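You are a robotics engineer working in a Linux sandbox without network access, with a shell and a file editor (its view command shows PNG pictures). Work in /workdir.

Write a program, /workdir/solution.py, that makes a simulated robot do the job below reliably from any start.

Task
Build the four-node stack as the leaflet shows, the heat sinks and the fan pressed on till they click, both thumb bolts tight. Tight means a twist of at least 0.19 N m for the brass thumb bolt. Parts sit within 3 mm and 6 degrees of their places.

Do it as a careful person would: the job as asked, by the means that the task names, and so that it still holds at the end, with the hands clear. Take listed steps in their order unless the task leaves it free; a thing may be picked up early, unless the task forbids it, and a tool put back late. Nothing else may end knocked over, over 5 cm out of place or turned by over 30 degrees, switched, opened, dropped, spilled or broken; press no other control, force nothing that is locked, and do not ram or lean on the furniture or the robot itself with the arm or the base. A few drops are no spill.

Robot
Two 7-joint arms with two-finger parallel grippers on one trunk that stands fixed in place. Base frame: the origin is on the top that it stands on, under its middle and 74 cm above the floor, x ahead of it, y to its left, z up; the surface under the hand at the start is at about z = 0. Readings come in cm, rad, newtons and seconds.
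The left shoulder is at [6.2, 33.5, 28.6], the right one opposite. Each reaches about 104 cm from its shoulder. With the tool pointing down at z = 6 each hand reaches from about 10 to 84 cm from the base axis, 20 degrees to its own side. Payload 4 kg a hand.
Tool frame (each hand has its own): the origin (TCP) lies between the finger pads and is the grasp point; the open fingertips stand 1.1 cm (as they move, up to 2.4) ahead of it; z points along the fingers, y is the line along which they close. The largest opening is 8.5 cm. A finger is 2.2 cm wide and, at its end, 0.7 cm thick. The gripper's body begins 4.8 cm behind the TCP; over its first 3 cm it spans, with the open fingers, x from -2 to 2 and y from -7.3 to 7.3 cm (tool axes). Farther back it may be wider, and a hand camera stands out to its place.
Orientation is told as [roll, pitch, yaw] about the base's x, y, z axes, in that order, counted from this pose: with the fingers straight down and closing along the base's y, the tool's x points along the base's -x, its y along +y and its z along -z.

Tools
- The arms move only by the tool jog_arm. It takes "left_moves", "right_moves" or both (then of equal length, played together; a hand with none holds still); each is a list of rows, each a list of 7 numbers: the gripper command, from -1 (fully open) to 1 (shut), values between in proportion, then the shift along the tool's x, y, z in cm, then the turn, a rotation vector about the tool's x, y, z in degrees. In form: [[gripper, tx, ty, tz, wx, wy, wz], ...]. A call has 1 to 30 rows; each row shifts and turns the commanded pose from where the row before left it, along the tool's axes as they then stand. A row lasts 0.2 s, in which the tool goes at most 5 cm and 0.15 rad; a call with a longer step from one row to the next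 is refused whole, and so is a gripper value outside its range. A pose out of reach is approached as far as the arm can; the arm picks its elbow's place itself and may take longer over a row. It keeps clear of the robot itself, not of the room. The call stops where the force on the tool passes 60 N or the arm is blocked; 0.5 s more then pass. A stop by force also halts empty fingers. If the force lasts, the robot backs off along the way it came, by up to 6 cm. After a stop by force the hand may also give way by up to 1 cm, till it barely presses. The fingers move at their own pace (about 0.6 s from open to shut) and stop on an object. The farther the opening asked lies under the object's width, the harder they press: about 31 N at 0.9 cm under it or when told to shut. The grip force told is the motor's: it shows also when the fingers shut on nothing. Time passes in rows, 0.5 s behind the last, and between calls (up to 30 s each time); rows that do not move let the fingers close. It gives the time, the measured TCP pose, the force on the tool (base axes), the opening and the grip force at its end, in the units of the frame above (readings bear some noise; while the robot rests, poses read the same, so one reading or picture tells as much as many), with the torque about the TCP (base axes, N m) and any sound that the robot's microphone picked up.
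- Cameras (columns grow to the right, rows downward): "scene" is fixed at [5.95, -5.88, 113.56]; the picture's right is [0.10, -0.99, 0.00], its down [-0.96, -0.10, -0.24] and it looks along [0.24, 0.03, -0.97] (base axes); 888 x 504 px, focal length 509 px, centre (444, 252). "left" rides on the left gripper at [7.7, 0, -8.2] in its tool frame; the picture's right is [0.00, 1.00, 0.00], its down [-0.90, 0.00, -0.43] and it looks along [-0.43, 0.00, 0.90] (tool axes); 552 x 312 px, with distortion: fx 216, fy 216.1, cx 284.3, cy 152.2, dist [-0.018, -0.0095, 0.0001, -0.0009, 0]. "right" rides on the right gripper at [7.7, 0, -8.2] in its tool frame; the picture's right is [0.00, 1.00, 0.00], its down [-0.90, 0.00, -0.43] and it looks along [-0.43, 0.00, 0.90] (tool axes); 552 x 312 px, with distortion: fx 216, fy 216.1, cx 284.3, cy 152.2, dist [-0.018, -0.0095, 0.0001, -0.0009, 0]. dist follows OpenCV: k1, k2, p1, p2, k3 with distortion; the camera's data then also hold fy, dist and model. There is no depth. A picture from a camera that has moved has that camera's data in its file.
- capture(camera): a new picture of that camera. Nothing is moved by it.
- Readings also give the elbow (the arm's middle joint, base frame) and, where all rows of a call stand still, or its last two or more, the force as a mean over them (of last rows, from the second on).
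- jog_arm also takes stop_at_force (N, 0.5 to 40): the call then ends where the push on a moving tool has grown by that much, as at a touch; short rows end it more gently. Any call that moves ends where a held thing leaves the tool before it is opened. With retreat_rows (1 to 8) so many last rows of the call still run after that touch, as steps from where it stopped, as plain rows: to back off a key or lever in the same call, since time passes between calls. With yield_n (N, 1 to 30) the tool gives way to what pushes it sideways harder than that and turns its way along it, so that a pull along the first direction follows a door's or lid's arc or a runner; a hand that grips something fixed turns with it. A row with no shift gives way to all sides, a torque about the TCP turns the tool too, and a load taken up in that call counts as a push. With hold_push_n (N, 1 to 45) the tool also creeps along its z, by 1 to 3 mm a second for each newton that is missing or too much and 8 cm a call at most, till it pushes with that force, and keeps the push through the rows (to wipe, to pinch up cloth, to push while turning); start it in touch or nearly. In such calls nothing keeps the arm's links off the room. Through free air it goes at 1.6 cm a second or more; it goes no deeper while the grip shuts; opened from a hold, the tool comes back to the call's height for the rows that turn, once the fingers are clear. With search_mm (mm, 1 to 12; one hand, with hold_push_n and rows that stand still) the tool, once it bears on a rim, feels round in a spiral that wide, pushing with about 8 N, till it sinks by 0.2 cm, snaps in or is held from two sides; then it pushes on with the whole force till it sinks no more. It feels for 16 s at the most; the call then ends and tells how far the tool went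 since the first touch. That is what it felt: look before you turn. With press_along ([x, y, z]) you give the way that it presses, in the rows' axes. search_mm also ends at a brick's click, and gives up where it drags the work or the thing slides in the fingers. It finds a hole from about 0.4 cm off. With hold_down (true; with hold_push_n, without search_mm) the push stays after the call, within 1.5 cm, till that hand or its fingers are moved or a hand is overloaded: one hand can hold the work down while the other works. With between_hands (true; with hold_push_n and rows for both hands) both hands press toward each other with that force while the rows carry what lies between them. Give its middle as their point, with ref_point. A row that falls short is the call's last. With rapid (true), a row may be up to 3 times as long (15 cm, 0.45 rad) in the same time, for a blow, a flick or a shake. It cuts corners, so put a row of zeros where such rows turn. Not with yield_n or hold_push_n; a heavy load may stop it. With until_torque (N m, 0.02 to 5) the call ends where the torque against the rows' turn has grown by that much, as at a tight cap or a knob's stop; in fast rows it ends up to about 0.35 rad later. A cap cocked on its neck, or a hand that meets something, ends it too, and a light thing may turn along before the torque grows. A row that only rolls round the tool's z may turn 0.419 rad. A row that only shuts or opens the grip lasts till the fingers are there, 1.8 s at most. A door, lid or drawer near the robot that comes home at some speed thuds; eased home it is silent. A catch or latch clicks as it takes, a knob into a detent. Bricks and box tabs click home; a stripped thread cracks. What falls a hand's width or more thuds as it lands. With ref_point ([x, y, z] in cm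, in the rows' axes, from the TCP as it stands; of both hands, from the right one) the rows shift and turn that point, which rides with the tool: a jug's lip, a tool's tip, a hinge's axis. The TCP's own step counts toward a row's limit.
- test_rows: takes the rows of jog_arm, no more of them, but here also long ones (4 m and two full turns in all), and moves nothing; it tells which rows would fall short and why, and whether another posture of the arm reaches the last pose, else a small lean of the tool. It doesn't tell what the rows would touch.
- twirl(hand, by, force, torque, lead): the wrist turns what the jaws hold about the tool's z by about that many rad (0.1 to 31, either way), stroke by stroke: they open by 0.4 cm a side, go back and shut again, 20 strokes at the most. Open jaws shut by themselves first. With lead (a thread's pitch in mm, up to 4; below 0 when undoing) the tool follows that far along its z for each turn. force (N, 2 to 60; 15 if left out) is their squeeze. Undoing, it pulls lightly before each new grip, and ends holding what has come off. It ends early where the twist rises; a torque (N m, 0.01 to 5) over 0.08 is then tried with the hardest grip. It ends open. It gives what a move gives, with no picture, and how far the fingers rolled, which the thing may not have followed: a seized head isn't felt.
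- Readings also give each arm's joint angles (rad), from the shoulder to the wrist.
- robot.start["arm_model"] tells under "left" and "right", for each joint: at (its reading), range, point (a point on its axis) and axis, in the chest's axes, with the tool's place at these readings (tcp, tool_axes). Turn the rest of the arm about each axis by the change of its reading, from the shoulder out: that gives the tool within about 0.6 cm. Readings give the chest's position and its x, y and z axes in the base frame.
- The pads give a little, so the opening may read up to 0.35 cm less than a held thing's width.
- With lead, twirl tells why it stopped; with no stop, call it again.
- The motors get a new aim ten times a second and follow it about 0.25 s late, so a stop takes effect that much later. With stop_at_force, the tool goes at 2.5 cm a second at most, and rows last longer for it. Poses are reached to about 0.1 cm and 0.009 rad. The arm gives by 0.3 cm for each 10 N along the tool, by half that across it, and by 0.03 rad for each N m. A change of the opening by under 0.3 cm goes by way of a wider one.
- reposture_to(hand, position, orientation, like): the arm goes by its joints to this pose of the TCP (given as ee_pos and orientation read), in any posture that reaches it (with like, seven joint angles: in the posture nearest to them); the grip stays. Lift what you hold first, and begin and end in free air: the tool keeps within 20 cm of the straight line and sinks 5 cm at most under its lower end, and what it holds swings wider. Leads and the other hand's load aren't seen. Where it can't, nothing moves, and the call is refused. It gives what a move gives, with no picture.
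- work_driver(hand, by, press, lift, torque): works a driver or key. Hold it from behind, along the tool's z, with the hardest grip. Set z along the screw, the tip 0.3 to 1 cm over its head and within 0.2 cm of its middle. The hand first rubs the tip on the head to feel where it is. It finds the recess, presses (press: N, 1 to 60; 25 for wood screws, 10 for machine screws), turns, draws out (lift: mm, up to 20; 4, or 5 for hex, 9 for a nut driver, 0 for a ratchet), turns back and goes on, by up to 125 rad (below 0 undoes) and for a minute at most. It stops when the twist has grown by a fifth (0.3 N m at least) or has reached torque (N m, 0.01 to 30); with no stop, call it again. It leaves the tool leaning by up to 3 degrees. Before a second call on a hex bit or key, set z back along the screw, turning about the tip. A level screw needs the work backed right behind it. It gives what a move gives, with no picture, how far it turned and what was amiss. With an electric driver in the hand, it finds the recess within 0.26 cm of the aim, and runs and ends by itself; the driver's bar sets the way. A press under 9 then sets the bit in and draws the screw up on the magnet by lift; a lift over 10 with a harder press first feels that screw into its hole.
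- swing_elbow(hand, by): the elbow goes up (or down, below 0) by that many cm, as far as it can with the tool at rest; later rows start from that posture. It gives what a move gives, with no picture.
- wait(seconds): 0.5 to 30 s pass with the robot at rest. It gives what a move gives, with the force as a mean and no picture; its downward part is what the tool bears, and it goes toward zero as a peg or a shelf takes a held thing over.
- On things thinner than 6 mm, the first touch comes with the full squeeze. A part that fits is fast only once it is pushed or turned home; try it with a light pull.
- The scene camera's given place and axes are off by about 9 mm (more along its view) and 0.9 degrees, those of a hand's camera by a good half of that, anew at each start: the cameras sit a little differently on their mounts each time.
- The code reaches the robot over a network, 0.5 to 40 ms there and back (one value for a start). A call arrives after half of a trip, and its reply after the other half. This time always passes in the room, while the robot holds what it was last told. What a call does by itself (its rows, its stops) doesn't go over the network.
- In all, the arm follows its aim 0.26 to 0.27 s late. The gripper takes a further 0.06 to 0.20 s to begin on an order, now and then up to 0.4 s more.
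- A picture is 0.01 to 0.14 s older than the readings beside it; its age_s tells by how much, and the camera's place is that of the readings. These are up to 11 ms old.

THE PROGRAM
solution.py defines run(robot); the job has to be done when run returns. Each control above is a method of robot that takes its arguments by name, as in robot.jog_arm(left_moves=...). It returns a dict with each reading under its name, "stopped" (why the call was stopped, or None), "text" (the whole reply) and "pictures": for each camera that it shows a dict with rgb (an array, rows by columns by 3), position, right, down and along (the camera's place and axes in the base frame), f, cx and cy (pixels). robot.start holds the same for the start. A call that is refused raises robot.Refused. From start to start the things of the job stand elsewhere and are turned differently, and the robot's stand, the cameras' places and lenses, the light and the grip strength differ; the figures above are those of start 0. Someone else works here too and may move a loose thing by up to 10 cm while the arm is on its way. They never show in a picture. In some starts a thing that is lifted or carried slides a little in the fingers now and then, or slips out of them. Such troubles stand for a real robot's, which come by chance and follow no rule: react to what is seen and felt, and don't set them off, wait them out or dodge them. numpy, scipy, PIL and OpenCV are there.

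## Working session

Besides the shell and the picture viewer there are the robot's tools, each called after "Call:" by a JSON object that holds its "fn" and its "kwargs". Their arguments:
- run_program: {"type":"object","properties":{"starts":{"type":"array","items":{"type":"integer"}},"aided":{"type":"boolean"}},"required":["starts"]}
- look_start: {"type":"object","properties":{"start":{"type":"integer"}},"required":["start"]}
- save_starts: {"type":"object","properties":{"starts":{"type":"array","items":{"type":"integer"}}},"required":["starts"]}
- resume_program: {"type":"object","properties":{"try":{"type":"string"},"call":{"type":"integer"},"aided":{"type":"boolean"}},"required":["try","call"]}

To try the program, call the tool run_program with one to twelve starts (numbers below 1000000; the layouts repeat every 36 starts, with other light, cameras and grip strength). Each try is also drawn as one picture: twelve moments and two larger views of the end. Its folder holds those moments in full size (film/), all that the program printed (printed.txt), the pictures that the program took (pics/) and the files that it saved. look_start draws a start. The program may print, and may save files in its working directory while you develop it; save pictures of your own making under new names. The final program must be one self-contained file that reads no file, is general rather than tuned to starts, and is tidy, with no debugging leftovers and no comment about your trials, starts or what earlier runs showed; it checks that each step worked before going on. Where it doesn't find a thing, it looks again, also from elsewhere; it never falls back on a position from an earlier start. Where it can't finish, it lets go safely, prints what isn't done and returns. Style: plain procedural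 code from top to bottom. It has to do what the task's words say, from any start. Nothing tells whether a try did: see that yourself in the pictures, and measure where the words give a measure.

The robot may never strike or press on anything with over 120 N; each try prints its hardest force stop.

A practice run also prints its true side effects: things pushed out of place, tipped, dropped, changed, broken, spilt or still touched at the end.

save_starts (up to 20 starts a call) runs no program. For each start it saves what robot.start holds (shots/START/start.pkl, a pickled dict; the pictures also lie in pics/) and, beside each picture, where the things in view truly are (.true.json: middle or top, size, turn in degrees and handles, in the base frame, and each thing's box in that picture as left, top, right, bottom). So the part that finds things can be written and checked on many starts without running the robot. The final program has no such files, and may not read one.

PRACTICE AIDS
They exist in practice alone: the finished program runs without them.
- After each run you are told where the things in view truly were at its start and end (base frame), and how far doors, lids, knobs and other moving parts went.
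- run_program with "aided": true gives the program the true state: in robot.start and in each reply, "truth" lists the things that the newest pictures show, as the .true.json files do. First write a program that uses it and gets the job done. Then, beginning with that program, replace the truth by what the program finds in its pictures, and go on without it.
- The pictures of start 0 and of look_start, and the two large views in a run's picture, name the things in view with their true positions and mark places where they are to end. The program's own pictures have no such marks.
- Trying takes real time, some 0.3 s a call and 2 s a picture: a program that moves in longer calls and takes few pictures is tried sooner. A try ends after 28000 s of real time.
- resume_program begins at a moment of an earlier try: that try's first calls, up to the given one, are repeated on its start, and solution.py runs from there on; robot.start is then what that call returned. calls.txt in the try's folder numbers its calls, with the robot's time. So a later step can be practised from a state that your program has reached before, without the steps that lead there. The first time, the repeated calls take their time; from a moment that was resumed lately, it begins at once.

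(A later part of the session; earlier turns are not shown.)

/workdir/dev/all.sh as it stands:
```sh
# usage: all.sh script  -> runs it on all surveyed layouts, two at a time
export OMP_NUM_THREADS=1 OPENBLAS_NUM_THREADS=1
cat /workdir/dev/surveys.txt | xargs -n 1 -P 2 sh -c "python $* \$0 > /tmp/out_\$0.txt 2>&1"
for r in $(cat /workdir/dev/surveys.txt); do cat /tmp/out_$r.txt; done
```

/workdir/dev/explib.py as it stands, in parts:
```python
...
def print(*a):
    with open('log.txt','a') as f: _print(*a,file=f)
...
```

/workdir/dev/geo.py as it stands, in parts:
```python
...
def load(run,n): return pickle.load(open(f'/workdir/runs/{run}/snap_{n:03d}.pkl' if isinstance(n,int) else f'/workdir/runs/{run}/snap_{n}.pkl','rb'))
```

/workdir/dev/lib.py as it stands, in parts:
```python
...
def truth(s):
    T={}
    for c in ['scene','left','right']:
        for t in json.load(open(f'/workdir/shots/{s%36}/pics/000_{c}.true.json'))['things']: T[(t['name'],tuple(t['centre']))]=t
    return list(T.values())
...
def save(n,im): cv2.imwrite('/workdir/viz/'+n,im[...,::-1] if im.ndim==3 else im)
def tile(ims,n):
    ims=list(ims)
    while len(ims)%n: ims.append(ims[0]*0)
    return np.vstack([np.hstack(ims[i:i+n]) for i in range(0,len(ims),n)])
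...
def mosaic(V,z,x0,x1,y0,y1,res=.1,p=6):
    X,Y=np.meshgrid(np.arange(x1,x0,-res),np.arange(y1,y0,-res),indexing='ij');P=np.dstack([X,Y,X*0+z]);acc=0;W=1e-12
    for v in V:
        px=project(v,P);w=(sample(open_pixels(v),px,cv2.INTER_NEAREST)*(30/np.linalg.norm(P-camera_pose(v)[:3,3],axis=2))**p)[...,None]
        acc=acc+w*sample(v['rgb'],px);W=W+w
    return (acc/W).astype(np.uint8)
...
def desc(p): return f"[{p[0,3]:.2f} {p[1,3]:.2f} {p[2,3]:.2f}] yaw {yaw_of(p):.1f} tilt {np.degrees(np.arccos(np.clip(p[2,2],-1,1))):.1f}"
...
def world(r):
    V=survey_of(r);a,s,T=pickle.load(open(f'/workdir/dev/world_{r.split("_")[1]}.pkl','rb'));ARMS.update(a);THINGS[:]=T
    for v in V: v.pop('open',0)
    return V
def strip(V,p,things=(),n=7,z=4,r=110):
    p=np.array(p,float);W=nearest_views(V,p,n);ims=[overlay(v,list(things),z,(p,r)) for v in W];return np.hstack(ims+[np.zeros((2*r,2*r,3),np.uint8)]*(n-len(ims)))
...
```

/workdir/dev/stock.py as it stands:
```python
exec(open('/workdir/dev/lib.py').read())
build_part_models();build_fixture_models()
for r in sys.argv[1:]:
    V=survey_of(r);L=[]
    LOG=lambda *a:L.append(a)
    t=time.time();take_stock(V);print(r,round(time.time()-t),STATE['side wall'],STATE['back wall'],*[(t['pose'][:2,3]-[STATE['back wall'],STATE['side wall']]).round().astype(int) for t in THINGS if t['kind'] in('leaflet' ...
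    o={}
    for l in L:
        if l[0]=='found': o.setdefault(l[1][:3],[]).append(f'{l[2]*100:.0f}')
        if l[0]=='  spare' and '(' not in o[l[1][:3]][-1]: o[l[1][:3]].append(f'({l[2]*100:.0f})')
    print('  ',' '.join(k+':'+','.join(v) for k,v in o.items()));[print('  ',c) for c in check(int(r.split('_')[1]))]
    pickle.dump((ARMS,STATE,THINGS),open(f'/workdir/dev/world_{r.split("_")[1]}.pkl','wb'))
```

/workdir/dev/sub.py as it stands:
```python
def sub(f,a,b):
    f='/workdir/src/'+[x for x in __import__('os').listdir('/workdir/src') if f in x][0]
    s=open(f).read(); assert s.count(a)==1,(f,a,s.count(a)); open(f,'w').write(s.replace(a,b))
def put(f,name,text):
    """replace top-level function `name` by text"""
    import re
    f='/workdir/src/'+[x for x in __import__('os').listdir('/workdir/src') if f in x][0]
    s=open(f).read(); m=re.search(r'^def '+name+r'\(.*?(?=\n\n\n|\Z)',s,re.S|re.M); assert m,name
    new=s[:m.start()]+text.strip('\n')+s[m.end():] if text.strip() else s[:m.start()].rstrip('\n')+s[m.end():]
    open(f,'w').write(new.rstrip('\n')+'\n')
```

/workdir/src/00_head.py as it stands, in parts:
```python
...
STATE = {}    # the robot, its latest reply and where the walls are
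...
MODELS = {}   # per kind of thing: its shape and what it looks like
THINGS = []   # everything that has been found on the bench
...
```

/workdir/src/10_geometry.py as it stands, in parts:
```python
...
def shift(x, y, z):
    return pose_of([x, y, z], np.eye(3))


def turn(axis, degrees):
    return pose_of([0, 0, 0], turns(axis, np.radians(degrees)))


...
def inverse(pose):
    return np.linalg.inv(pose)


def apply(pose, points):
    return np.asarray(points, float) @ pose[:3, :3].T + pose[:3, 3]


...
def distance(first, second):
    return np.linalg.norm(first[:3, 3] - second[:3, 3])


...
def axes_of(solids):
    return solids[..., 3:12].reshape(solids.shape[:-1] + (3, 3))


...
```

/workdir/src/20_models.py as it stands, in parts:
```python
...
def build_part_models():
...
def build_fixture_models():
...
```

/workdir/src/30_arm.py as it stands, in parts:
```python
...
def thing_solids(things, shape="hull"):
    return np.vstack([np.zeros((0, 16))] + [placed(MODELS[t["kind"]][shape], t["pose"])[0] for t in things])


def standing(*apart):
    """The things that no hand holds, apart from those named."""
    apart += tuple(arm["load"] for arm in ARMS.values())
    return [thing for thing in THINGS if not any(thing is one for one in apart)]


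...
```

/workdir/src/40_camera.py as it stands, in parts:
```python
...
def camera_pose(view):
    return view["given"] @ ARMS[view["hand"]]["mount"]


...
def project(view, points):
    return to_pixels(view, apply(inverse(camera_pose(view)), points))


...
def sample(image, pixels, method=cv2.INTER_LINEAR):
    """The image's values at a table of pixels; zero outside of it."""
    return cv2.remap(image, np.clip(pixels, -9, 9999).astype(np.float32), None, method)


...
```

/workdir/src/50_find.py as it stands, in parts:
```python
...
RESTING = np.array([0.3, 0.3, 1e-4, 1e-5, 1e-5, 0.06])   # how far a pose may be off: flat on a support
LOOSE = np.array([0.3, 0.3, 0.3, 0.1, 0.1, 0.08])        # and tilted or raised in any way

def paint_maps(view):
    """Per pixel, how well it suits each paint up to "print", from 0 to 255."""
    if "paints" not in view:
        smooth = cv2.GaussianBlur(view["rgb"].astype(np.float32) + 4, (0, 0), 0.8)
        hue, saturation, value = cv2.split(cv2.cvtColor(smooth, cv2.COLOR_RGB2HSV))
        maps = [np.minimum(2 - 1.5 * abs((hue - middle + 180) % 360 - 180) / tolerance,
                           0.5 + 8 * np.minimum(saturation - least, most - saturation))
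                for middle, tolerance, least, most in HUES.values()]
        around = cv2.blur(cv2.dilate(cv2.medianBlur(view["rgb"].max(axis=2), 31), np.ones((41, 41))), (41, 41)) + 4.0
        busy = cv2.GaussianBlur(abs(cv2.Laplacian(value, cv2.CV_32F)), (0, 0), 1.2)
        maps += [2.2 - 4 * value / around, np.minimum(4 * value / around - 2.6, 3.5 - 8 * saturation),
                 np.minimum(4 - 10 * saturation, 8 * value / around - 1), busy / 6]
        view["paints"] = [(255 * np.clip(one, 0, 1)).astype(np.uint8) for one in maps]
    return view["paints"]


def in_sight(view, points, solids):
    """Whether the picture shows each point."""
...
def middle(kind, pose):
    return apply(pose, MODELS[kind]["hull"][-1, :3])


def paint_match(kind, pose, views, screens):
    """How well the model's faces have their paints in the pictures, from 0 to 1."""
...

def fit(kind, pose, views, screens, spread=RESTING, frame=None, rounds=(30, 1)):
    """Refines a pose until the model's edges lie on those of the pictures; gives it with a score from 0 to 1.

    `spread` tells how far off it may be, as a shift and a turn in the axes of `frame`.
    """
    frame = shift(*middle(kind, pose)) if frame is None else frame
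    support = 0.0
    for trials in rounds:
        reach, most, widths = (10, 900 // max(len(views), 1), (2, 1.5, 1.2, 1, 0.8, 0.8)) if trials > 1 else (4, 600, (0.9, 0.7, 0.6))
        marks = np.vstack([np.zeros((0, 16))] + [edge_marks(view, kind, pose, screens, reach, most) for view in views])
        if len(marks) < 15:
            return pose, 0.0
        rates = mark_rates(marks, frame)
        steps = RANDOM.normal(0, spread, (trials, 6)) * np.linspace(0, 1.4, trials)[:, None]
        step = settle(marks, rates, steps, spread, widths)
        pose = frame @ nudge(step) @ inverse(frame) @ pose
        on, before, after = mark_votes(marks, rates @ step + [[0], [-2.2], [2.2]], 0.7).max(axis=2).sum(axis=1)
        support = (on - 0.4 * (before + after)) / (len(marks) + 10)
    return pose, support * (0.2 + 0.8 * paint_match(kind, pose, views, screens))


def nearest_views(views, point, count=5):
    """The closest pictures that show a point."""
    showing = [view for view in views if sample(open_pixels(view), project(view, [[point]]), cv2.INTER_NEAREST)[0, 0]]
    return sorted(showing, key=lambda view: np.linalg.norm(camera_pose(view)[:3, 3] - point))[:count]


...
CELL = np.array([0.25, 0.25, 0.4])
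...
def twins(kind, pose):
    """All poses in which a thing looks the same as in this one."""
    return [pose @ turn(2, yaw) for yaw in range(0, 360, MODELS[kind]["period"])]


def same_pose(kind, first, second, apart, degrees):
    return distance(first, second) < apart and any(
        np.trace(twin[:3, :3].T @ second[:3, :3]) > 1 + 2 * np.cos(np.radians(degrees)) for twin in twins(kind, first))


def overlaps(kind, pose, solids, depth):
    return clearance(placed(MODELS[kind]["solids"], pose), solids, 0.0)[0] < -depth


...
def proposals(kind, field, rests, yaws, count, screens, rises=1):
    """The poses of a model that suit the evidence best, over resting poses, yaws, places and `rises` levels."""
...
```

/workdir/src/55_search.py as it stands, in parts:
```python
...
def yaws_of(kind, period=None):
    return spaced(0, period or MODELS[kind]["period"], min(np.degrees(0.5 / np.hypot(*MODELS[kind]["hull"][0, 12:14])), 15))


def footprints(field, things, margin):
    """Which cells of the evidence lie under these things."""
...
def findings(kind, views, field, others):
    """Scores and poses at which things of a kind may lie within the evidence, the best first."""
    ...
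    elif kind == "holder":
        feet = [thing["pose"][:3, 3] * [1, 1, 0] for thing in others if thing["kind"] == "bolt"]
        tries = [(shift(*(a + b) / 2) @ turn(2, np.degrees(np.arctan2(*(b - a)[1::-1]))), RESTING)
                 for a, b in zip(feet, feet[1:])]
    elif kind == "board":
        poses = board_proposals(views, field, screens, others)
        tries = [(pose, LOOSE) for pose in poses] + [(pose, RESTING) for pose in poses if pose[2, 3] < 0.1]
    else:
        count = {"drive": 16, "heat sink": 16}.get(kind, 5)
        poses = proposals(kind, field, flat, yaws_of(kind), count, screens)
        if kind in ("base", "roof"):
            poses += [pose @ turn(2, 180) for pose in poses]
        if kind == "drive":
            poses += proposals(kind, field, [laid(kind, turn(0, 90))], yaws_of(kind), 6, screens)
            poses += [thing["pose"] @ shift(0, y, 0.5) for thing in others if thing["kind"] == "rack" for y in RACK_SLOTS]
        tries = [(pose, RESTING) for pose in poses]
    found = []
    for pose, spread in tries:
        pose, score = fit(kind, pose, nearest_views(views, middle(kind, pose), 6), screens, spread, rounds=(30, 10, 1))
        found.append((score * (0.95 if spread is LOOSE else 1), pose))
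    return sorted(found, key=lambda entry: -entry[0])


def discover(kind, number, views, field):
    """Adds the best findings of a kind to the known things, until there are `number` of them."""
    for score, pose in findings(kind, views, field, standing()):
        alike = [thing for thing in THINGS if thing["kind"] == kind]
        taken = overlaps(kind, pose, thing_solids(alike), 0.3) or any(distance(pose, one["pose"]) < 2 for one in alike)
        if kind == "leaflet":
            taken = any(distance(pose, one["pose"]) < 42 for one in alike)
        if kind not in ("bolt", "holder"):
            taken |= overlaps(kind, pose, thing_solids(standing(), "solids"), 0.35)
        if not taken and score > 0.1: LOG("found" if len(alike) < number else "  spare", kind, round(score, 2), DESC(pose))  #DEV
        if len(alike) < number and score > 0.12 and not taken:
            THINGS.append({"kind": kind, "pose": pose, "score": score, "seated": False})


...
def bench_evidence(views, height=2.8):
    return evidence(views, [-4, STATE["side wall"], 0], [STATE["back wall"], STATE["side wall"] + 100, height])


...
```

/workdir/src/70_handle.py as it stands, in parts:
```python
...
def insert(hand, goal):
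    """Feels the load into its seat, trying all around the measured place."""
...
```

```bash
cd /workdir && cp dev/surveys.txt dev/surveys_old.txt; (for s in 14 15 16 17 18 20 21 22 23 24 25; do echo -n "19_$s "; done; for s in $(seq 26 35); do echo -n "20_$s "; done) > dev/surveys.txt; grep -h "REFUSED\|stopped" runs/019*/log.txt runs/020*/log.txt | cut -c1-250; time sh dev/all.sh dev/stock.py | sed -E 's/\[[^]]*\] \[[^]]*\] ?(\[[^]]*\])?   lea/ lea/'
```

```text
19_14 25 -74.5 74.75  lea:45,45 blu:35 gre:34 yel:31 red:39 roo:27 fan:38 bas:38,(35) mat:37 rac:38 boa:30,24,21,20 bol:37,36 hol:48 hea:35,34,34,27 dri:24,21,18,18,(12)
19_15 23 -84.5 74.75  lea:54,54 blu:41 gre:38 yel:43 red:44 roo:20 fan:55 bas:50,(19) mat:37 rac:56 boa:32,26,25,21 bol:34,31 hol:45 hea:42,39,38,14 dri:26,20,20,17
19_16 22 -54.5 74.5  lea:51,43 blu:38 gre:36 yel:36 red:36 roo:22 fan:47 bas:48,(31) mat:43 rac:45 boa:28,27,25,23 bol:35,33 hol:52 hea:48,38,37 dri:26,23,22,18,(12)
19_17 22 -64.5 74.75  lea:51,42 blu:36 gre:34 yel:26 red:39 roo:17 fan:40,(13) bas:48,(27) mat:35 rac:47 boa:31,26,23,21 bol:37,35 hol:50 hea:40,33,33,32 dri:22,22,19,19,(10)
19_18 22 -64.5 74.75  lea:58,53 blu:44,(10) gre:37,(10) yel:39,(10) red:49 roo:32 fan:56 bas:53,(32) mat:31 rac:40 boa:27,20,20,19 bol:35,34 hol:50 hea:43,43,40,37 dri:26,23,22,21
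19_20 23 -44.5 74.75  lea:56,46 blu:43 gre:43 yel:40 red:43 roo:27 fan:51 bas:50,(25) mat:38 rac:39 boa:29,27,25,22 bol:38,33 hol:49 hea:39,39,38,36 dri:29,22,20,17
19_21 22 -64.25 69.5  lea:53,41 blu:41 gre:36 yel:34 red:43 roo:32 fan:53 bas:47,(16) mat:36 rac:41 boa:33,27,25,24 bol:36,34 hol:43 hea:40,35,35,34 dri:22,21,20,20
19_22 22 -64.5 74.75  lea:57,46 blu:35 gre:32 yel:30 red:38 roo:21 fan:39,(10) bas:46,(26) mat:39 rac:48 boa:27,27,25,24 bol:40,36 hol:54 hea:47,40,39,36,(14) dri:28,21,21,20,(14)
19_23 22 -44.5 74.75  lea:56,48 blu:40 gre:42 yel:32 red:42 roo:32 fan:52 bas:43,(30) mat:33 rac:58 boa:29,27,26,26 bol:36,35 hol:49 hea:42,38,37,33 dri:25,20,20,17
19_24 23 -59.5 74.5  lea:57,49 blu:45 gre:40 yel:40 red:44 roo:32 fan:54 bas:51,(31) mat:34 rac:54 boa:29,27,25,22 bol:39,31 hol:45 hea:43,42,41,41 dri:23,15,12,11
   BAD drive [33.6, -57.1, 1.1] yaw 151.0 tilt 0: d 16.11 dyaw 34.7 dtilt 0.0 sc 0.15
   BAD drive [62.7, -43.6, 1.1] yaw 10.0 tilt 0: d 17.52 dyaw 80.3 dtilt 90.0 sc 0.12
19_25 22 -59.5 74.75  lea:58,51 blu:40 gre:40 yel:35 red:43 roo:32 fan:56 bas:50,(29) mat:41 rac:45 boa:29,29,25,24 bol:36,34 hol:51 hea:40,36,12 dri:24,20,16,15,(11)
   BAD heat sink [15.6, -39.9, 0.7] yaw -75.0 tilt 0: d 23.38 dyaw 23.2 dtilt 0.0 sc 0.40
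20_26 24 -49.5 74.75  lea:55,46 blu:36 gre:34 yel:32 red:38 roo:21 fan:42 bas:41,(26) mat:40 rac:40 boa:25,23,22,18 bol:29,27 hol:45 hea:36,33,30,29 dri:22,21,17,14
20_27 22 -59.5 74.75  lea:59,51 blu:39 gre:40 yel:39 red:45 roo:33 fan:48 bas:49,(30) mat:40 rac:30 boa:29,29,27,26 bol:38,37 hol:53 hea:46,44,39,39 dri:25,22,21,21,(12)
20_28 22 -59.5 74.5  lea:53,44 blu:38 gre:33 yel:33 red:40 roo:20 fan:45 bas:42,(29) mat:37 rac:53 boa:28,28,27,21 bol:39,36 hol:49 hea:43,41,37,35 dri:28,23,21,17,(12)
20_29 22 -49.5 74.75  lea:58,47 blu:39 gre:39 yel:31 red:42 roo:28 fan:48 bas:46,(30) mat:31 rac:33 boa:25,23,21,20 bol:33,32 hol:50 hea:42,37,31 dri:31,22,20,17,(14)
20_30 22 -44.5 75.0  lea:53,48 blu:39 gre:37 yel:38 red:41 roo:25 fan:52 bas:46,(23) mat:36 rac:53 boa:32,30,29,16 bol:35,33 hol:48 hea:42,41,39,36 dri:23,23,22,22
20_31 22 -44.25 74.75  lea:57,48 blu:40 gre:39 yel:34 red:43 roo:24 fan:50,(11) bas:50,(12) mat:22 rac:30,(16) boa:31,30,29,27 bol:35,33 hol:55 hea:44,42,42,39 dri:25,25,19,19,(14)
20_32 23 -44.5 74.75  lea:52,47 blu:39 gre:39 yel:34 red:43 roo:21 fan:44 bas:47,(25) mat:41 rac:44 boa:36,24,22,21 bol:36,36 hol:53 hea:46,45,42,41 dri:26,23,22,21
20_33 22 -84.5 74.5  lea:52,51 blu:42,(10) gre:39 yel:35,(10) red:49 roo:31 fan:51 bas:38,(29) mat:31 rac:27 boa:27,27,25,25 bol:34,27 hol:52 hea:42,40,32,19 dri:27,25,22,13,(10)
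   BAD drive [48.5, -16.3, 1.1] yaw 101.0 tilt 0: d 1.36 dyaw 1.0 dtilt 0.0 sc 0.13
   BAD heat sink [46.3, -73.3, 0.7] yaw -177.0 tilt 0: d 0.40 dyaw 88.3 dtilt 0.0 sc 0.19
20_34 22 -64.5 74.5  lea:58,50 blu:39 gre:37 yel:35 red:42 roo:23 fan:44,(10) bas:44,(29) mat:23 rac:37 boa:28,24,23,20 bol:41,37 hol:47 hea:44,41,41,37 dri:23,21,20,17
20_35 23 -64.5 74.75  lea:52,47 blu:43 gre:38 yel:43 red:42 roo:27 fan:53 bas:49,(33) mat:33 rac:45 boa:26,26,26,25 bol:37,33 hol:51 hea:44,38,31 dri:24,20,19,18
   BAD heat sink [19.5, -38.8, 0.7] yaw 109.0 tilt 0: d 27.90 dyaw 52.1 dtilt 0.0 sc 0.38
real	4m28.230s
user	8m25.946s
sys	0m8.771s
```

```bash
cd /workdir && cat dev/surveys_old.txt dev/surveys.txt | tr '\n' ' ' > /tmp/s && cp /tmp/s dev/surveys.txt; python - <<'E'
exec(open('/workdir/dev/lib.py').read())
build_part_models();build_fixture_models()
rows=[]
for r,p in (('19_24',[33.6,-57.1,1.1]),('19_24',[62.7,-43.6,1.1]),('20_33',[48.5,-16.3,1.1]),('20_33',[46.3,-73.3,.7]),('20_35',[19.5,-38.8,.7])):
    V=world(r); rows.append(strip(V,p,[],6,4,125))
    if p[0]==33.6: print([ (desc(t['pose']),round(t['score'],2)) for t in THINGS if t['kind']=='drive'])
save('a.png',np.vstack(rows))
E
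```

```text
[('[45.95 -25.02 0.50] yaw 4.0 tilt 0.0', np.float64(0.23)), ('[44.71 -45.44 0.00] yaw 5.7 tilt 0.0', np.float64(0.15)), ('[71.78 -29.36 0.55] yaw 90.3 tilt 90.0', np.float64(0.12))]
```

View /workdir/viz/a.png

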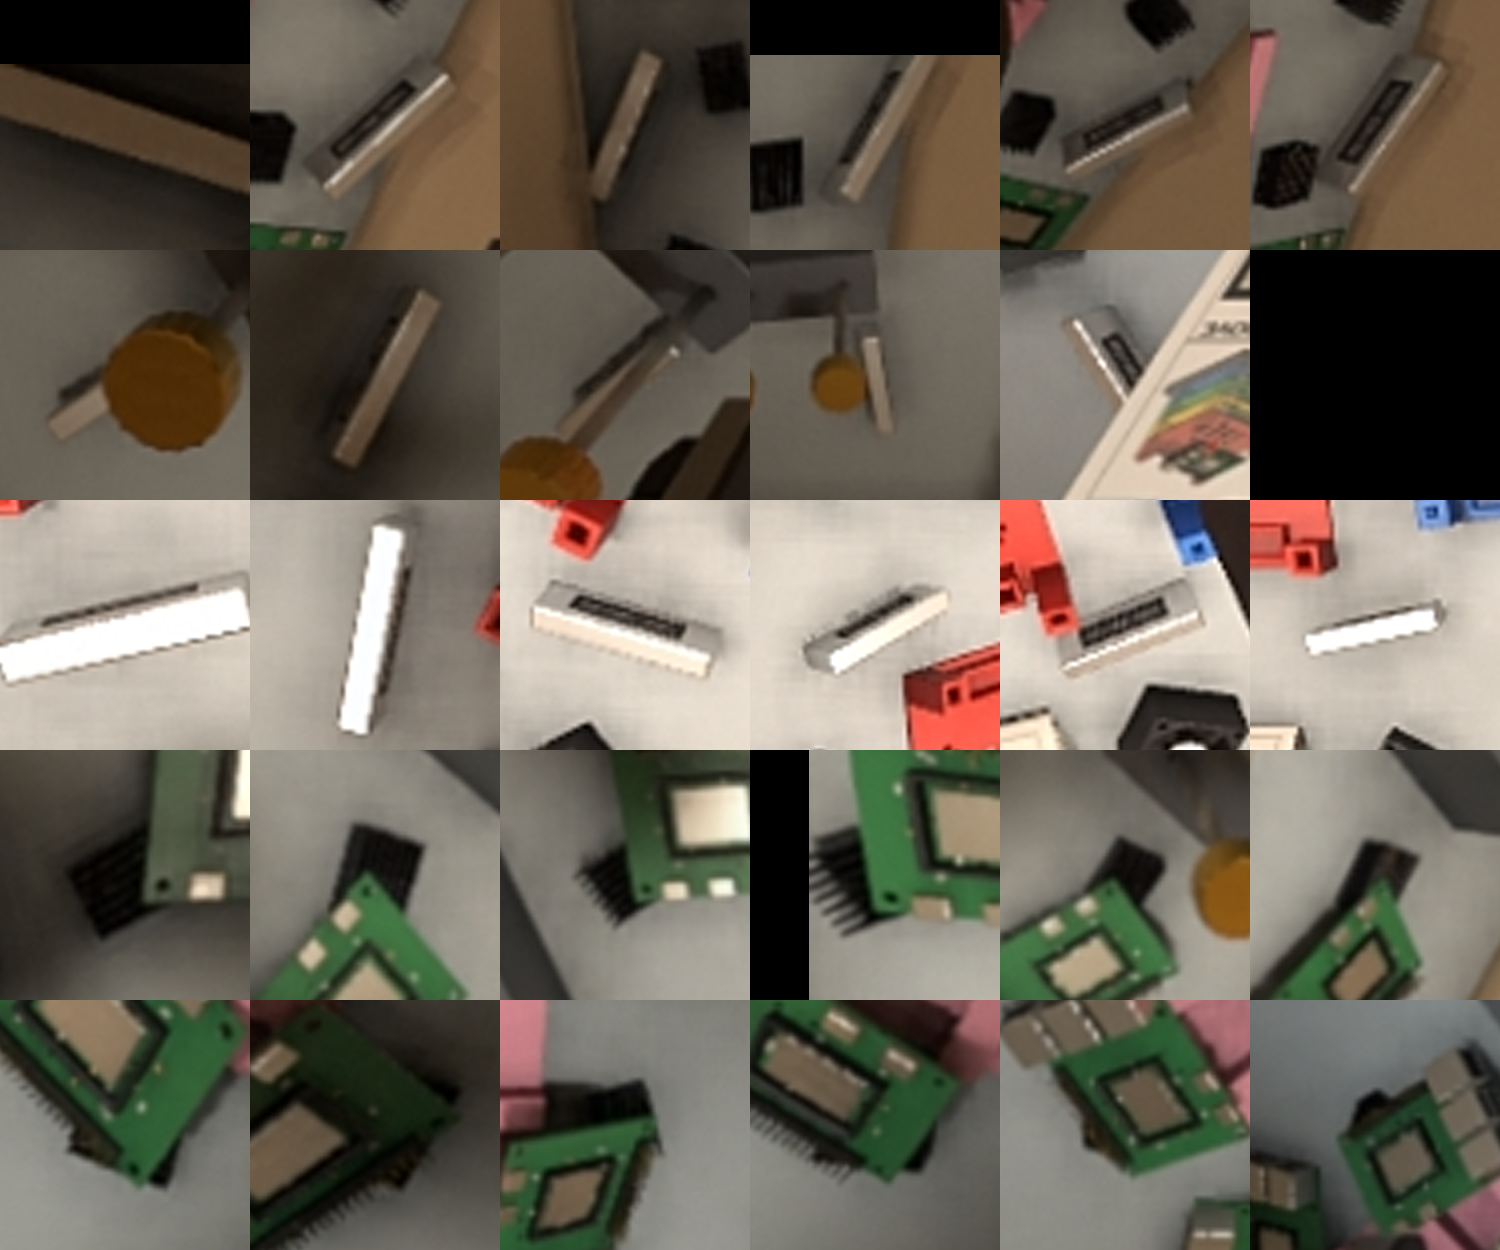

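```bash
cd /workdir && cat > dev/drv.py <<'E'
exec(open('/workdir/dev/lib.py').read())
build_part_models();build_fixture_models()
for r in sys.argv[1:]:
    V=world(r);s=int(r.split('_')[1]);THINGS[:]=[t for t in THINGS if t['kind']!='drive']
    f=f'/tmp/field_{s}.pkl'
    if not os.path.exists(f):
        field=bench_evidence(V,2.8);field["maps"] = field["maps"][..., :int(70 / CELL[1])];pickle.dump(field,open(f,'wb'))
    field=pickle.load(open(f,'rb'));field["maps"][:, :, footprints(field, THINGS, 0.3)] = 0
    F=findings('drive',V,field,standing())
    T=[shift(*np.array(t['centre'])-[0,0,1.1])@turn(2,t['yaw']) for t in truth(s) if 'drive' in t['name']]
    odd=[(t['centre'],t['tilt']) for t in truth(s) if 'drive' in t['name'] and t['tilt']>2]
    S=thing_solids(THINGS,'solids')
    TF=[fit('drive',p,nearest_views(V,middle('drive',p),6),S,RESTING/3,rounds=(1,1))[::-1] for p in T]
    got=[max([sc for sc,p in F if same_pose('drive',p,q,.3,4)],default=0) for q in T]
    bad=[(sc,p) for sc,p in F if not any(same_pose('drive',p,q,.3,4) for q in T) and not overlaps('drive',p,S,.35)]
    print(r,'true',*[f'{a[0]*100:.0f}'+('' if abs(a[0]-g)<.02 else f'/{g*100:.0f}') for a,g in zip(TF,got)],'false',*[f'{a*100:.0f}'+'n'*any(distance(p,q)<2.5 for q in T)+'s'*int(p[2,2]<.5) for a,p in bad[:3]],*odd)
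    pickle.dump((TF,bad),open(f'/tmp/drv_{s}.pkl','wb'))
E
time sh dev/all.sh dev/drv.py
```

```text
9_0 true 21 21 24 23 false 17s 15n 10ns
10_1 true 16 22 19 20 false 18n 9ns 9ns
9_2 true 17 19 22 24 false 11 11 9
10_3 true 19 18 14 20 false 10ns 9 9
10_4 true 21 17 20 20 false 7 7 7
10_5 true 17/15 21 22 18 false 12s 11 9s
10_6 true 20 14 20 23 false 11ns 11ns 11ns
10_7 true 18 17 23 17 false 13n 12ns 12ns
10_8 true 25 25 19 22/24 false 8s 8 8
10_9 true 17 15 24 20 false 9n 8s 7s
10_10 true 16 21 19 17 false 13 12 12
10_11 true 24 18 20 25 false 11s 10 10
10_12 true 16 16 7/0 17 false 19ns 10ns 10 ([35.5, -37.9, 0.6], 90)
10_13 true 18 16 18 17 false 12ns 11ns 9
9_19 true 19 18 22 19 false 13s 9s 8s
19_14 true 21 18 21/24 18 false 11 10n 8
19_15 true 20 17 20 26 false 10ns 10ns 7
19_16 true 23 17 26 24 false 14ns 12 11
19_17 true 19 22 22 19 false 13s 10s 10n
19_18 true 22 22 27 22 false 14n 7s 7
19_20 true 18 20 23/29 22 false 12n 11ns 10
19_21 true 18/22 20 15/21 20 false 12n 9s 9n
19_22 true 21 21 21 28 false 20n 16n 14
19_23 true 15 20 20 25 false 15n 11n 9n
19_24 true 22 16 20/0 17/0 false 13ns 11n 8
19_25 true 18 13 20 23 false 11s 10s 10ns
20_26 true 11/13 19 21 22 false 8ns 8ns 8
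20_27 true 22 21 16/25 19/21 false 18ns 17ns 17n
20_28 true 19 23 28 21 false 13s 12n 10ns
20_29 true 31 21 22 17 false 15 14s 13
20_30 true 22 22 21 22 false 12s 10s 8
20_31 true 25 25 18 19 false 15n 14s 13n
20_32 true 26 20 22 21 false 23n 17n 15
20_33 true 25/0 25 22 26 false 13n 10 10ns
20_34 true 20 21 22 16 false 8 8 8
20_35 true 25 18 18 20 false 10n 10 8
real	1m26.836s
user	2m38.560s
sys	0m11.382s
```

```bash
cd /workdir && cat > dev/drv2.py <<'E'
exec(open('/workdir/dev/lib.py').read())
build_part_models();build_fixture_models()
X,Z=np.meshgrid(np.arange(-3.2,3.21,.1),np.arange(2.0,.19,-.1))
mask=(abs(X)<2.2)&(abs(Z-1.11)<.51)
def faces(pose,views,S):
    out=[]
    for v in views:
        eye=camera_pose(v)[:3,3]
        for tw in twins('drive',pose):
            l=apply(inverse(tw),eye)-[0,-.55,1.1]
            if l[1]<0:
                P=apply(tw,np.dstack([X,X*0-.57,Z]))
                seen=in_sight(v,P.reshape(-1,3),S).reshape(X.shape)
                if seen.mean()>.3: out.append((sample(v['rgb'].astype(np.float32).mean(axis=2),project(v,P)),seen,-l[1]/np.linalg.norm(l)**2*216*seen.mean()))
    return out
def lab(pose,views,S):
    a=w=0
    for g,s,k in faces(pose,views,S):
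        if (s&mask).sum()<5 or (s&~mask).sum()<5: continue
        g=np.log(g+8);c=np.mean((g[s]-g[s].mean())*-(mask[s]-mask[s].mean()))/mask[s].std()/np.hypot(g[s].std(),.1)
        a+=k*c;w+=k
    return a/(w+.5)
R=[];acc=0;W=0
for r in open('dev/surveys.txt').read().split():
    V=world(r);s=int(r.split('_')[1]);THINGS[:]=[t for t in THINGS if t['kind']!='drive'];S=thing_solids(THINGS,'solids')
    TF,bad=pickle.load(open(f'/tmp/drv_{s}.pkl','rb'))
    for tag,L in ((1,TF),(0,bad[:8])):
        for sc,p in L:
            vs=nearest_views(V,middle('drive',p),6);pm=paint_match('drive',p,vs,S)
            R.append((s,tag,sc,sc/(.2+.8*pm),pm,lab(p,vs,S)))
            if tag:
                for g,se,k in faces(p,vs,S):
                    if se.all(): acc=acc+g/g.mean()*k**4;W+=k**4
R=np.array(R);pickle.dump(R,open('/tmp/R.pkl','wb'))
for tag in (1,0):
    print(tag,[np.percentile(R[R[:,1]==tag,c],[0,2,10,50,90,98,100]) for c in (3,4,5)])
save('a.png',cv2.resize((acc/W*150).astype(np.uint8),None,fx=10,fy=10))
E
python dev/drv2.py; python - <<'E'
import pickle,numpy as np
np.set_printoptions(precision=2,suppress=True,linewidth=200)
R=pickle.load(open('/tmp/R.pkl','rb'));R=R[R[:,0]!=12]
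for name,f in (('old',R[:,2]),('sup*lab',R[:,3]*np.clip(R[:,5],0,1)),('sup*(.2+.8lab)',R[:,3]*(.2+.8*np.clip(R[:,5],0,1))),('sup*lab2',R[:,3]*np.clip(R[:,5],0,1)**2*1.5)):
    print(name,np.sort(f[R[:,1]==1])[:10],np.median(f[R[:,1]==1]).round(2),np.sort(f[R[:,1]==0])[::-1][:10])
E
```

```text
1 [array([0.12, 0.19, 0.22, 0.27, 0.32, 0.35, 0.38]), array([0.37, 0.53, 0.6 , 0.7 , 0.77, 0.86, 0.88]), array([-0.31,  0.36,  0.51,  0.69,  0.76,  0.77,  0.8 ])]
0 [array([0.07, 0.08, 0.1 , 0.13, 0.2 , 0.27, 0.33]), array([0.03, 0.32, 0.45, 0.52, 0.73, 0.93, 0.97]), array([-0.44, -0.36, -0.17,  0.04,  0.36,  0.48,  0.72])]
old [0.11 0.13 0.14 0.14 0.15 0.15 0.15 0.16 0.16 0.16] 0.2 [0.23 0.2  0.18 0.18 0.17 0.17 0.17 0.17 0.16 0.15]
sup*lab [0.06 0.1  0.1  0.11 0.11 0.11 0.12 0.12 0.12 0.12] 0.18 [0.11 0.11 0.1  0.1  0.08 0.08 0.08 0.08 0.08 0.08]
sup*(.2+.8lab) [0.11 0.11 0.12 0.13 0.13 0.13 0.13 0.13 0.14 0.14] 0.2 [0.16 0.14 0.13 0.12 0.11 0.11 0.11 0.1  0.1  0.1 ]
sup*lab2 [0.02 0.07 0.07 0.08 0.08 0.09 0.09 0.09 0.1  0.1 ] 0.19 [0.09 0.08 0.07 0.06 0.06 0.05 0.05 0.05 0.05 0.05]
```

```bash
cd /workdir && python - <<'E'
import sys; sys.path.insert(0,'dev')
from sub import *
sub('50_','''def fit(kind, pose''','''def drive_sides(pose, views, screens):
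    """Per picture of a drive's side: its pose, its brightness cell by cell, the cells that show, and a weight."""
    sides = []
    for view in views:
        for side in twins("drive", pose):
            eye, points = apply(inverse(side), camera_pose(view)[:3, 3]) - [0, -0.55, 1.1], apply(side, DRIVE_SIDE)
            seen = in_sight(view, points, screens)
            if eye[1] < 0 and seen.mean() > 0.3:
                brightness = sample(view["rgb"].astype(np.float32), project(view, points)[None])[0].mean(axis=1)
                sides.append((side, np.log(brightness + 8), seen, -eye[1] / (eye @ eye) * view["focal"][0] * seen.mean()))
    return sides


def correlation(values, pattern):
    return np.mean((values - values.mean()) * (pattern - pattern.mean())) / np.hypot(values.std(), 0.1) / (pattern.std() + 1e-6)


def label_match(pose, views, screens):
    """How clearly a drive's sides show a dark label; its bare metal mirrors whatever colour is around."""
    bare = (abs(DRIVE_SIDE[:, 0]) > 2.2) | (abs(DRIVE_SIDE[:, 2] - 1.1) > 0.52)
    matches = [(correlation(values[seen], bare[seen]), weight) for _, values, seen, weight in drive_sides(pose, views, screens)]
    matches, weights = zip((0.55, 0.5), *matches)
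    return 1.3 * np.average(matches, weights=weights)


def fit(kind, pose''')
sub('50_','''    return pose, support * (0.2''','''    if kind == "drive":
        return pose, support * label_match(pose, views, screens)
    return pose, support * (0.2''')
sub('50_','''

def paint_maps''','''DRIVE_SIDE = np.array([[x, -0.57, z] for x in np.linspace(-3.2, 3.2, 65) for z in np.linspace(0.2, 2.0, 19)])


def paint_maps''')
sub('55_',"int(70 / CELL[1])","int(78 / CELL[1])")
E
cat > dev/drv3.py <<'E'
exec(open('/workdir/dev/lib.py').read())
build_part_models();build_fixture_models();F0=MODELS['drive']['faces'].copy()
for r in sys.argv[1:]:
    V=world(r);s=int(r.split('_')[1]);THINGS[:]=[t for t in THINGS if t['kind']!='drive']
    f=f'/tmp/field_{s}.pkl'
    if not os.path.exists(f):
        field=bench_evidence(V,2.8);field["maps"] = field["maps"][..., :int(78 / CELL[1])];pickle.dump(field,open(f,'wb'))
    field=pickle.load(open(f,'rb'));field["maps"][:, :, footprints(field, THINGS, 0.3)] = 0
    T=[shift(*np.array(t['centre'])-[0,0,1.1])@turn(2,t['yaw']) for t in truth(s) if 'drive' in t['name'] and abs(t['centre'][2]-1.1)<.1]
    S=thing_solids(THINGS,'solids');o=[]
    for faces in (F0,F0[12:]):
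        MODELS['drive']['faces']=faces
        P=proposals('drive',field,[np.eye(4)],yaws_of('drive'),60,S)
        o.append([min([i for i,p in enumerate(P) if same_pose('drive',p,q,.6,9)],default=99) for q in T])
    if max(sum(o,[0]))>5: print(r,o)
E
rm /tmp/field_*; time sh dev/all.sh dev/drv3.py
```

```text
9_0 [[1, 0, 2], [0, 1, 6]]
10_1 [[99, 0, 1], [11, 1, 2]]
9_2 [[4, 3, 5], [10, 2, 5]]
10_3 [[0, 3, 1], [0, 11, 1]]
10_9 [[99], [99]]
10_12 [[3, 0], [6, 2]]
19_16 [[99, 1], [99, 99]]
19_22 [[99, 2], [14, 2]]
19_24 [[0, 99, 22], [0, 5, 17]]
19_25 [[0, 5], [2, 13]]
20_27 [[1], [99]]
20_29 [[99, 99, 0], [99, 99, 1]]
20_30 [[0, 1, 2], [1, 0, 10]]
20_33 [[0, 1, 99], [4, 1, 99]]
real	1m12.325s
user	2m10.932s
sys	0m11.166s
```

```bash
cd /workdir && python - <<'E'
import sys; sys.path.insert(0,'dev')
from sub import *
sub('55_','''{"drive": 16, "heat sink": 16}''','''{"drive": 24, "heat sink": 16}''')
sub('55_','''        if kind == "drive":
''','''        if kind == "drive":
            poses += [pose @ shift(0, y, 0) for pose in poses[:12] for y in (-0.9, 0.9)]
''')
E
time sh dev/all.sh dev/drv.py | awk '{printf "%s | ", $0; if (NR%2==0) print ""}'
```

```text
9_0 true 27 28/30 30 26 false 16s 11n 11n | 10_1 true 16 26 21 19 false 11n 11 8 | 
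9_2 true 23/26 23 29 29 false 9ns 7ns 6 | 10_3 true 20 20 16 22 false 11n 7 5 | 
10_4 true 26 20 23 24 false 3s 3 2s | 10_5 true 21/18 25 27 20 false 5 5 5 | 
10_6 true 25 16 22 29 false 13 8n 7n | 10_7 true 21 20 29 22/26 false 10n 10n 7s | 
10_8 true 31 29 22 22/24 false 5 4 3 | 10_9 true 22 18 27 22 false 17 7n 5s | 
10_10 true 20 25 26 24 false 18 12 8ns | 10_11 true 29 21/24 22 30 false 7 6 5ns | 
10_12 true 16 14 -5/0 23 false 32ns 8 7 ([35.5, -37.9, 0.6], 90) | 10_13 true 23 18 21 19 false 5s 4 4s | 
9_19 true 22 22 29 21 false 7 6ns 5s | 19_14 true 28 23 27/32 27 false 12n 11n 11n | 
19_15 true 25 18/15 29 34 false 7ns 7ns 5 | 19_16 true 28 20 35 27/24 false 13ns 11 9 | 
19_17 true 22 21 26 25 false 11ns 9n 5 | 19_18 true 28 28 35/32 25 false 11n 7 3 | 
19_20 true 24/20 25 26/36 31 false 7ns 7ns 4s | 19_21 true 21/26 24 15/25 26 false 9 9n 9n | 
19_22 true 25 25 25 25/28 false 15n 10n 10n | 19_23 true 16/18 24 25 31 false 9n 8n 8n | 
19_24 true 25 17 29 18/14 false 4n 4 3n | 19_25 true 18 16 27 25 false 7s 6n 5 | 
20_26 true 13 24 25 28 false 12ns 5 4n | 20_27 true 25 26 17/32 14 false 11n 7 7n | 
20_28 true 22 29 34 29 false 9n 7 6 | 20_29 true 36 23 31 18 false 12 10n 7s | 
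20_30 true 30 25 28 26 false 9ns 6s 5 | 20_31 true 31 31 21 22 false 10n 8s 8s | 
20_32 true 27 24 28 25 false 20n 20n 18n | 20_33 true 32 28 26 32 false 8 8 7 | 
20_34 true 26 27 27 18 false 8ns 6 6 | 20_35 true 29 22/18 22 18 false 14n 9n 5 | 
real	1m5.246s
user	1m59.054s
sys	0m6.060s
```

```bash
cd /workdir && python - <<'E'
exec(open('/workdir/dev/lib.py').read())
build_part_models();build_fixture_models()
rows=[]
for r in ('9_0','10_9','10_10','10_6'):
    V=world(r);TF,bad=pickle.load(open(f'/tmp/drv_{r.split("_")[1]}.pkl','rb'));p=bad[0][1];print(r,desc(p),STATE['side wall'])
    rows.append(strip(V,middle('drive',p),[{'kind':'drive','pose':p}],3,3,110))
save('a.png',tile(rows,2))
E
(sh dev/all.sh dev/stock.py > /tmp/stock_all.txt; sh dev/all.sh dev/plan.py > /tmp/plan_all.txt) > /dev/null 2>&1 &
```

```text
9_0 [72.34 15.33 0.55] yaw 90.0 tilt 90.0 -44.25
10_9 [68.97 7.68 -0.00] yaw 45.5 tilt 0.0 -64.5
10_10 [61.57 -59.16 -0.00] yaw 88.1 tilt 0.0 -74.5
10_6 [63.07 20.52 -0.00] yaw 57.4 tilt 0.0 -49.5
```

View /workdir/viz/a.png

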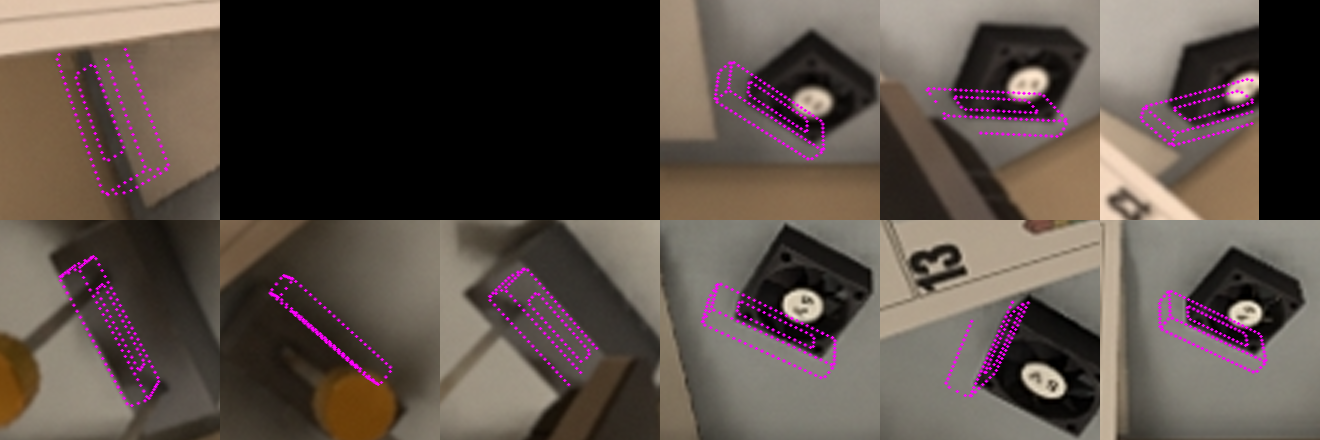

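```bash
cd /workdir && sleep 570; cat /tmp/plan_all.txt | wc -l
```

```text
50
```

```bash
cd /workdir && for i in $(seq 56); do [ -s /tmp/plan_all.txt ] && break; sleep 10; done; grep -B1 "BAD\|MISS" /tmp/stock_all.txt | cut -c1-90; cat /tmp/plan_all.txt
```

```text
10_1 26 -44.5 74.75 [-21  47] [-20 106] [-15  76]   lea:57,45 blu:40 gre:40 yel:37 red:41 
   BAD drive [64.1, -30.6, 1.1] yaw -155.0 tilt 0: d 17.85 dyaw 6.5 dtilt 0.0 sc 0.21
9_2 24 -89.5 69.5 [-21  44] [-20 105] [-20  76]   lea:49,45 blu:37 gre:36 yel:26 red:39 ro
   BAD heat sink [41.0, -79.0, 0.7] yaw -146.0 tilt 0: d 15.75 dyaw 1.7 dtilt 0.0 sc 0.38
--
10_4 25 -44.25 74.75 [-20  43] [-20 105] [-18  72]   lea:54,46 blu:41 gre:37 yel:41 red:40
   BAD heat sink [43.9, -34.8, 0.7] yaw -121.0 tilt 0: d 7.73 dyaw 62.6 dtilt 0.0 sc 0.27
--
19_24 25 -59.5 74.5 [-21  48] [-20 106] [-20  78]   lea:57,49 blu:45 gre:40 yel:40 red:44 
   BAD drive [62.7, -43.6, 1.1] yaw 10.0 tilt 0: d 18.09 dyaw 3.9 dtilt 0.0 sc 0.17
19_25 25 -59.5 74.75 [-20  43] [-20 106] [-20  74]   lea:58,51 blu:40 gre:40 yel:35 red:43
   BAD heat sink [15.6, -39.9, 0.7] yaw -75.0 tilt 0: d 23.38 dyaw 23.2 dtilt 0.0 sc 0.40
--
20_33 23 -84.5 74.5 [-20  42] [-20 106] [-17  69]   lea:52,51 blu:42,(10) gre:39 yel:35,(1
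   BAD heat sink [46.3, -73.3, 0.7] yaw -177.0 tilt 0: d 0.40 dyaw 88.3 dtilt 0.0 sc 0.19
--
20_35 22 -64.5 74.75 [-21  41] [-20 106] [-13  71]   lea:52,47 blu:43 gre:38 yel:43 red:42
   BAD heat sink [19.5, -38.8, 0.7] yaw 109.0 tilt 0: d 27.90 dyaw 52.1 dtilt 0.0 sc 0.38
9_0 5 *heR5/20g1.5 boL6/45 *drL6/20 *heL7/32g1.5
10_1 3 dr? *heR7/20g1.5
9_2 3 *drR7/10g1.0 *drR7/32 he?
10_3 4 *boR6/20 *heL10/56g1.1
10_4 5 *drR6 *heL7/32g1.7 *drL6/20 he?
10_5 3 *heR7/20g1.4
10_6 8 *heR6/32g0.9 *drR7g2.0 *heR7/10g2.0
10_7 7 *heR6/10g1.5 *heR7/10g1.9 *heL8/32g2.4
10_8 5 
   FAIL heat sink [54.44 -42.03 0.00] yaw 74.4 tilt 0.0

10_9 4 *heR5 *heR5/10 *heR5/20
10_10 2 heR7/45 boR5/45 *drR5/20
10_11 3 *drR6
10_12 6 *heR7/20g1.6 *boR10/56g1.0 *drR10/56 he?
10_13 5 *boL6/10g1.8 *boL6/20g1.6 *heL8/45g1.5
9_19 7 heR5/45 yeR5/32 *heR8/20g1.4 
   FAIL heat sink [46.39 -86.91 -0.00] yaw 18.2 tilt 0.0

19_14 2 *boR6/32 *drR6/10
19_15 14 *drR5/20 
   FAIL drive [53.25 -81.20 -0.00] yaw 51.8 tilt 0.0
 
   FAIL heat sink [72.93 -63.49 -0.00] yaw 96.4 tilt 0.0

19_16 3 *drR7/32g1.4 he?
19_17 5 heR5/32 heR6/45 *boR6/32 *drR7/20g1.2 *faL7/10g2.0
19_18 3 *heR5/20 *boR5/32 *heR5/20
19_20 5 *heR7/10g2.4 *drR5/10 *heR6/20g1.2
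19_21 13 *boR5/20 boR5 
   FAIL heat sink [39.21 -62.56 0.00] yaw 150.5 tilt 0.0

19_22 3 *heR5/32 *drR6/20g1.5 *heR7/20g2.2
19_23 4 *drR6/10 *drR7/10 *heR6/10g1.0
19_24 5 *drR8/32g1.5 *boL6/32g1.3 dr? *heR6/20g1.5
19_25 4 he? *boR8/32g1.1 *drR6/10 he?
20_26 8 *drR6/10 *drR7/20g1.2 
   FAIL heat sink [52.21 -46.16 0.00] yaw 1.5 tilt 0.0

20_27 8 *heR7/10g2.5 *heR7/20g1.3 *drR6/10 *heR7/32g1.2
20_28 13 *heR6/32 *heR7/20g1.6 *drR6/10 *heR7/10g1.5 *boR5/20 *drR6/32 *heR7/32g1.5
20_29 3 *boR7/32g1.8 he?
20_30 3 heL9/56 *heR7/20g1.1
20_31 10 *heR6/10g1.4 
   FAIL heat sink [54.62 -40.55 -0.00] yaw 80.3 tilt 0.0

20_32 3 *heR7/10g1.9 *boR6/32g0.8 heR5/32
20_33 3 *drR7/32 *heR5/20
20_34 8 *heR6/10g1.5 boR6/45 *drR6/10 *heR7/32g1.4
20_35 14 *heR5/10 *heR8/10g1.5 *boR10/56g2.0 *drR5/10 he?
```

```bash
cd /workdir && python - <<'E'
import sys; sys.path.insert(0,'dev')
from sub import *
sub('55_','''{"drive": 24,''','''{"drive": 45,''')
sub('55_',"for pose in poses[:12] for y","for pose in poses for y")
sub('55_','''        pose, score = fit(kind, pose, nearest_views(views, middle(kind, pose), 6), screens, spread, rounds=(30, 10, 1))
        found.append((score * (0.95 if spread is LOOSE else 1), pose))''','''        showing = nearest_views(views, middle(kind, pose), 6)
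        pose, score = fit(kind, pose, showing, screens, spread, rounds=(30, 10, 1))
        found.append((score * min(len(showing) / 2, 1) * (0.95 if spread is LOOSE else 1), pose))''')
sub('55_','''"solids"), 0.35)''','''"solids"), 0.15 if kind == "drive" else 0.35)''')
E
python - <<'E'
exec(open('/workdir/dev/lib.py').read())
build_part_models();build_fixture_models()
ims=[]
for r,x,y in (('10_8',54.4,-42),('9_19',46.4,-86.9),('19_15',53,-81),('19_15',68,-68),('19_21',39.2,-62.5),('20_26',52.2,-46),('20_31',54.6,-40.5),('10_5',50,0)):
    V=world(r)
    if y==0: t=min([t for t in THINGS if t['kind']=='heat sink'],key=lambda t:t['pose'][1,3]);x,y=t['pose'][:2,3]
    x0,x1,y0,y1=x-16,x+16,y-6,y+22
    im=np.ascontiguousarray(cv2.resize(mosaic(V,1,x0,x1,y0,y1,.08),(350,400)));im=cv2.convertScaleAbs(im,None,1.6)
    for t in THINGS:
        for s in thing_solids([t]):
            c=s[:3]+(np.array(np.meshgrid([-1,1],[-1,1],[-1,1])).reshape(3,8).T*s[12:15])@axes_of(s).T
            cv2.polylines(im,[cv2.convexHull(np.int32(np.c_[(y1-c[:,1])/.08,(x1-c[:,0])/.08]))],True,(0,255,255),1)
    cv2.line(im,(int((y1-STATE['side wall'])/.08),0),(int((y1-STATE['side wall'])/.08),400),(255,0,0))
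    cv2.putText(im,r,(5,20),0,.7,(255,255,0),2);ims.append(im)
save('a.png',tile(ims,4))
E
```

```text
(no output)
```

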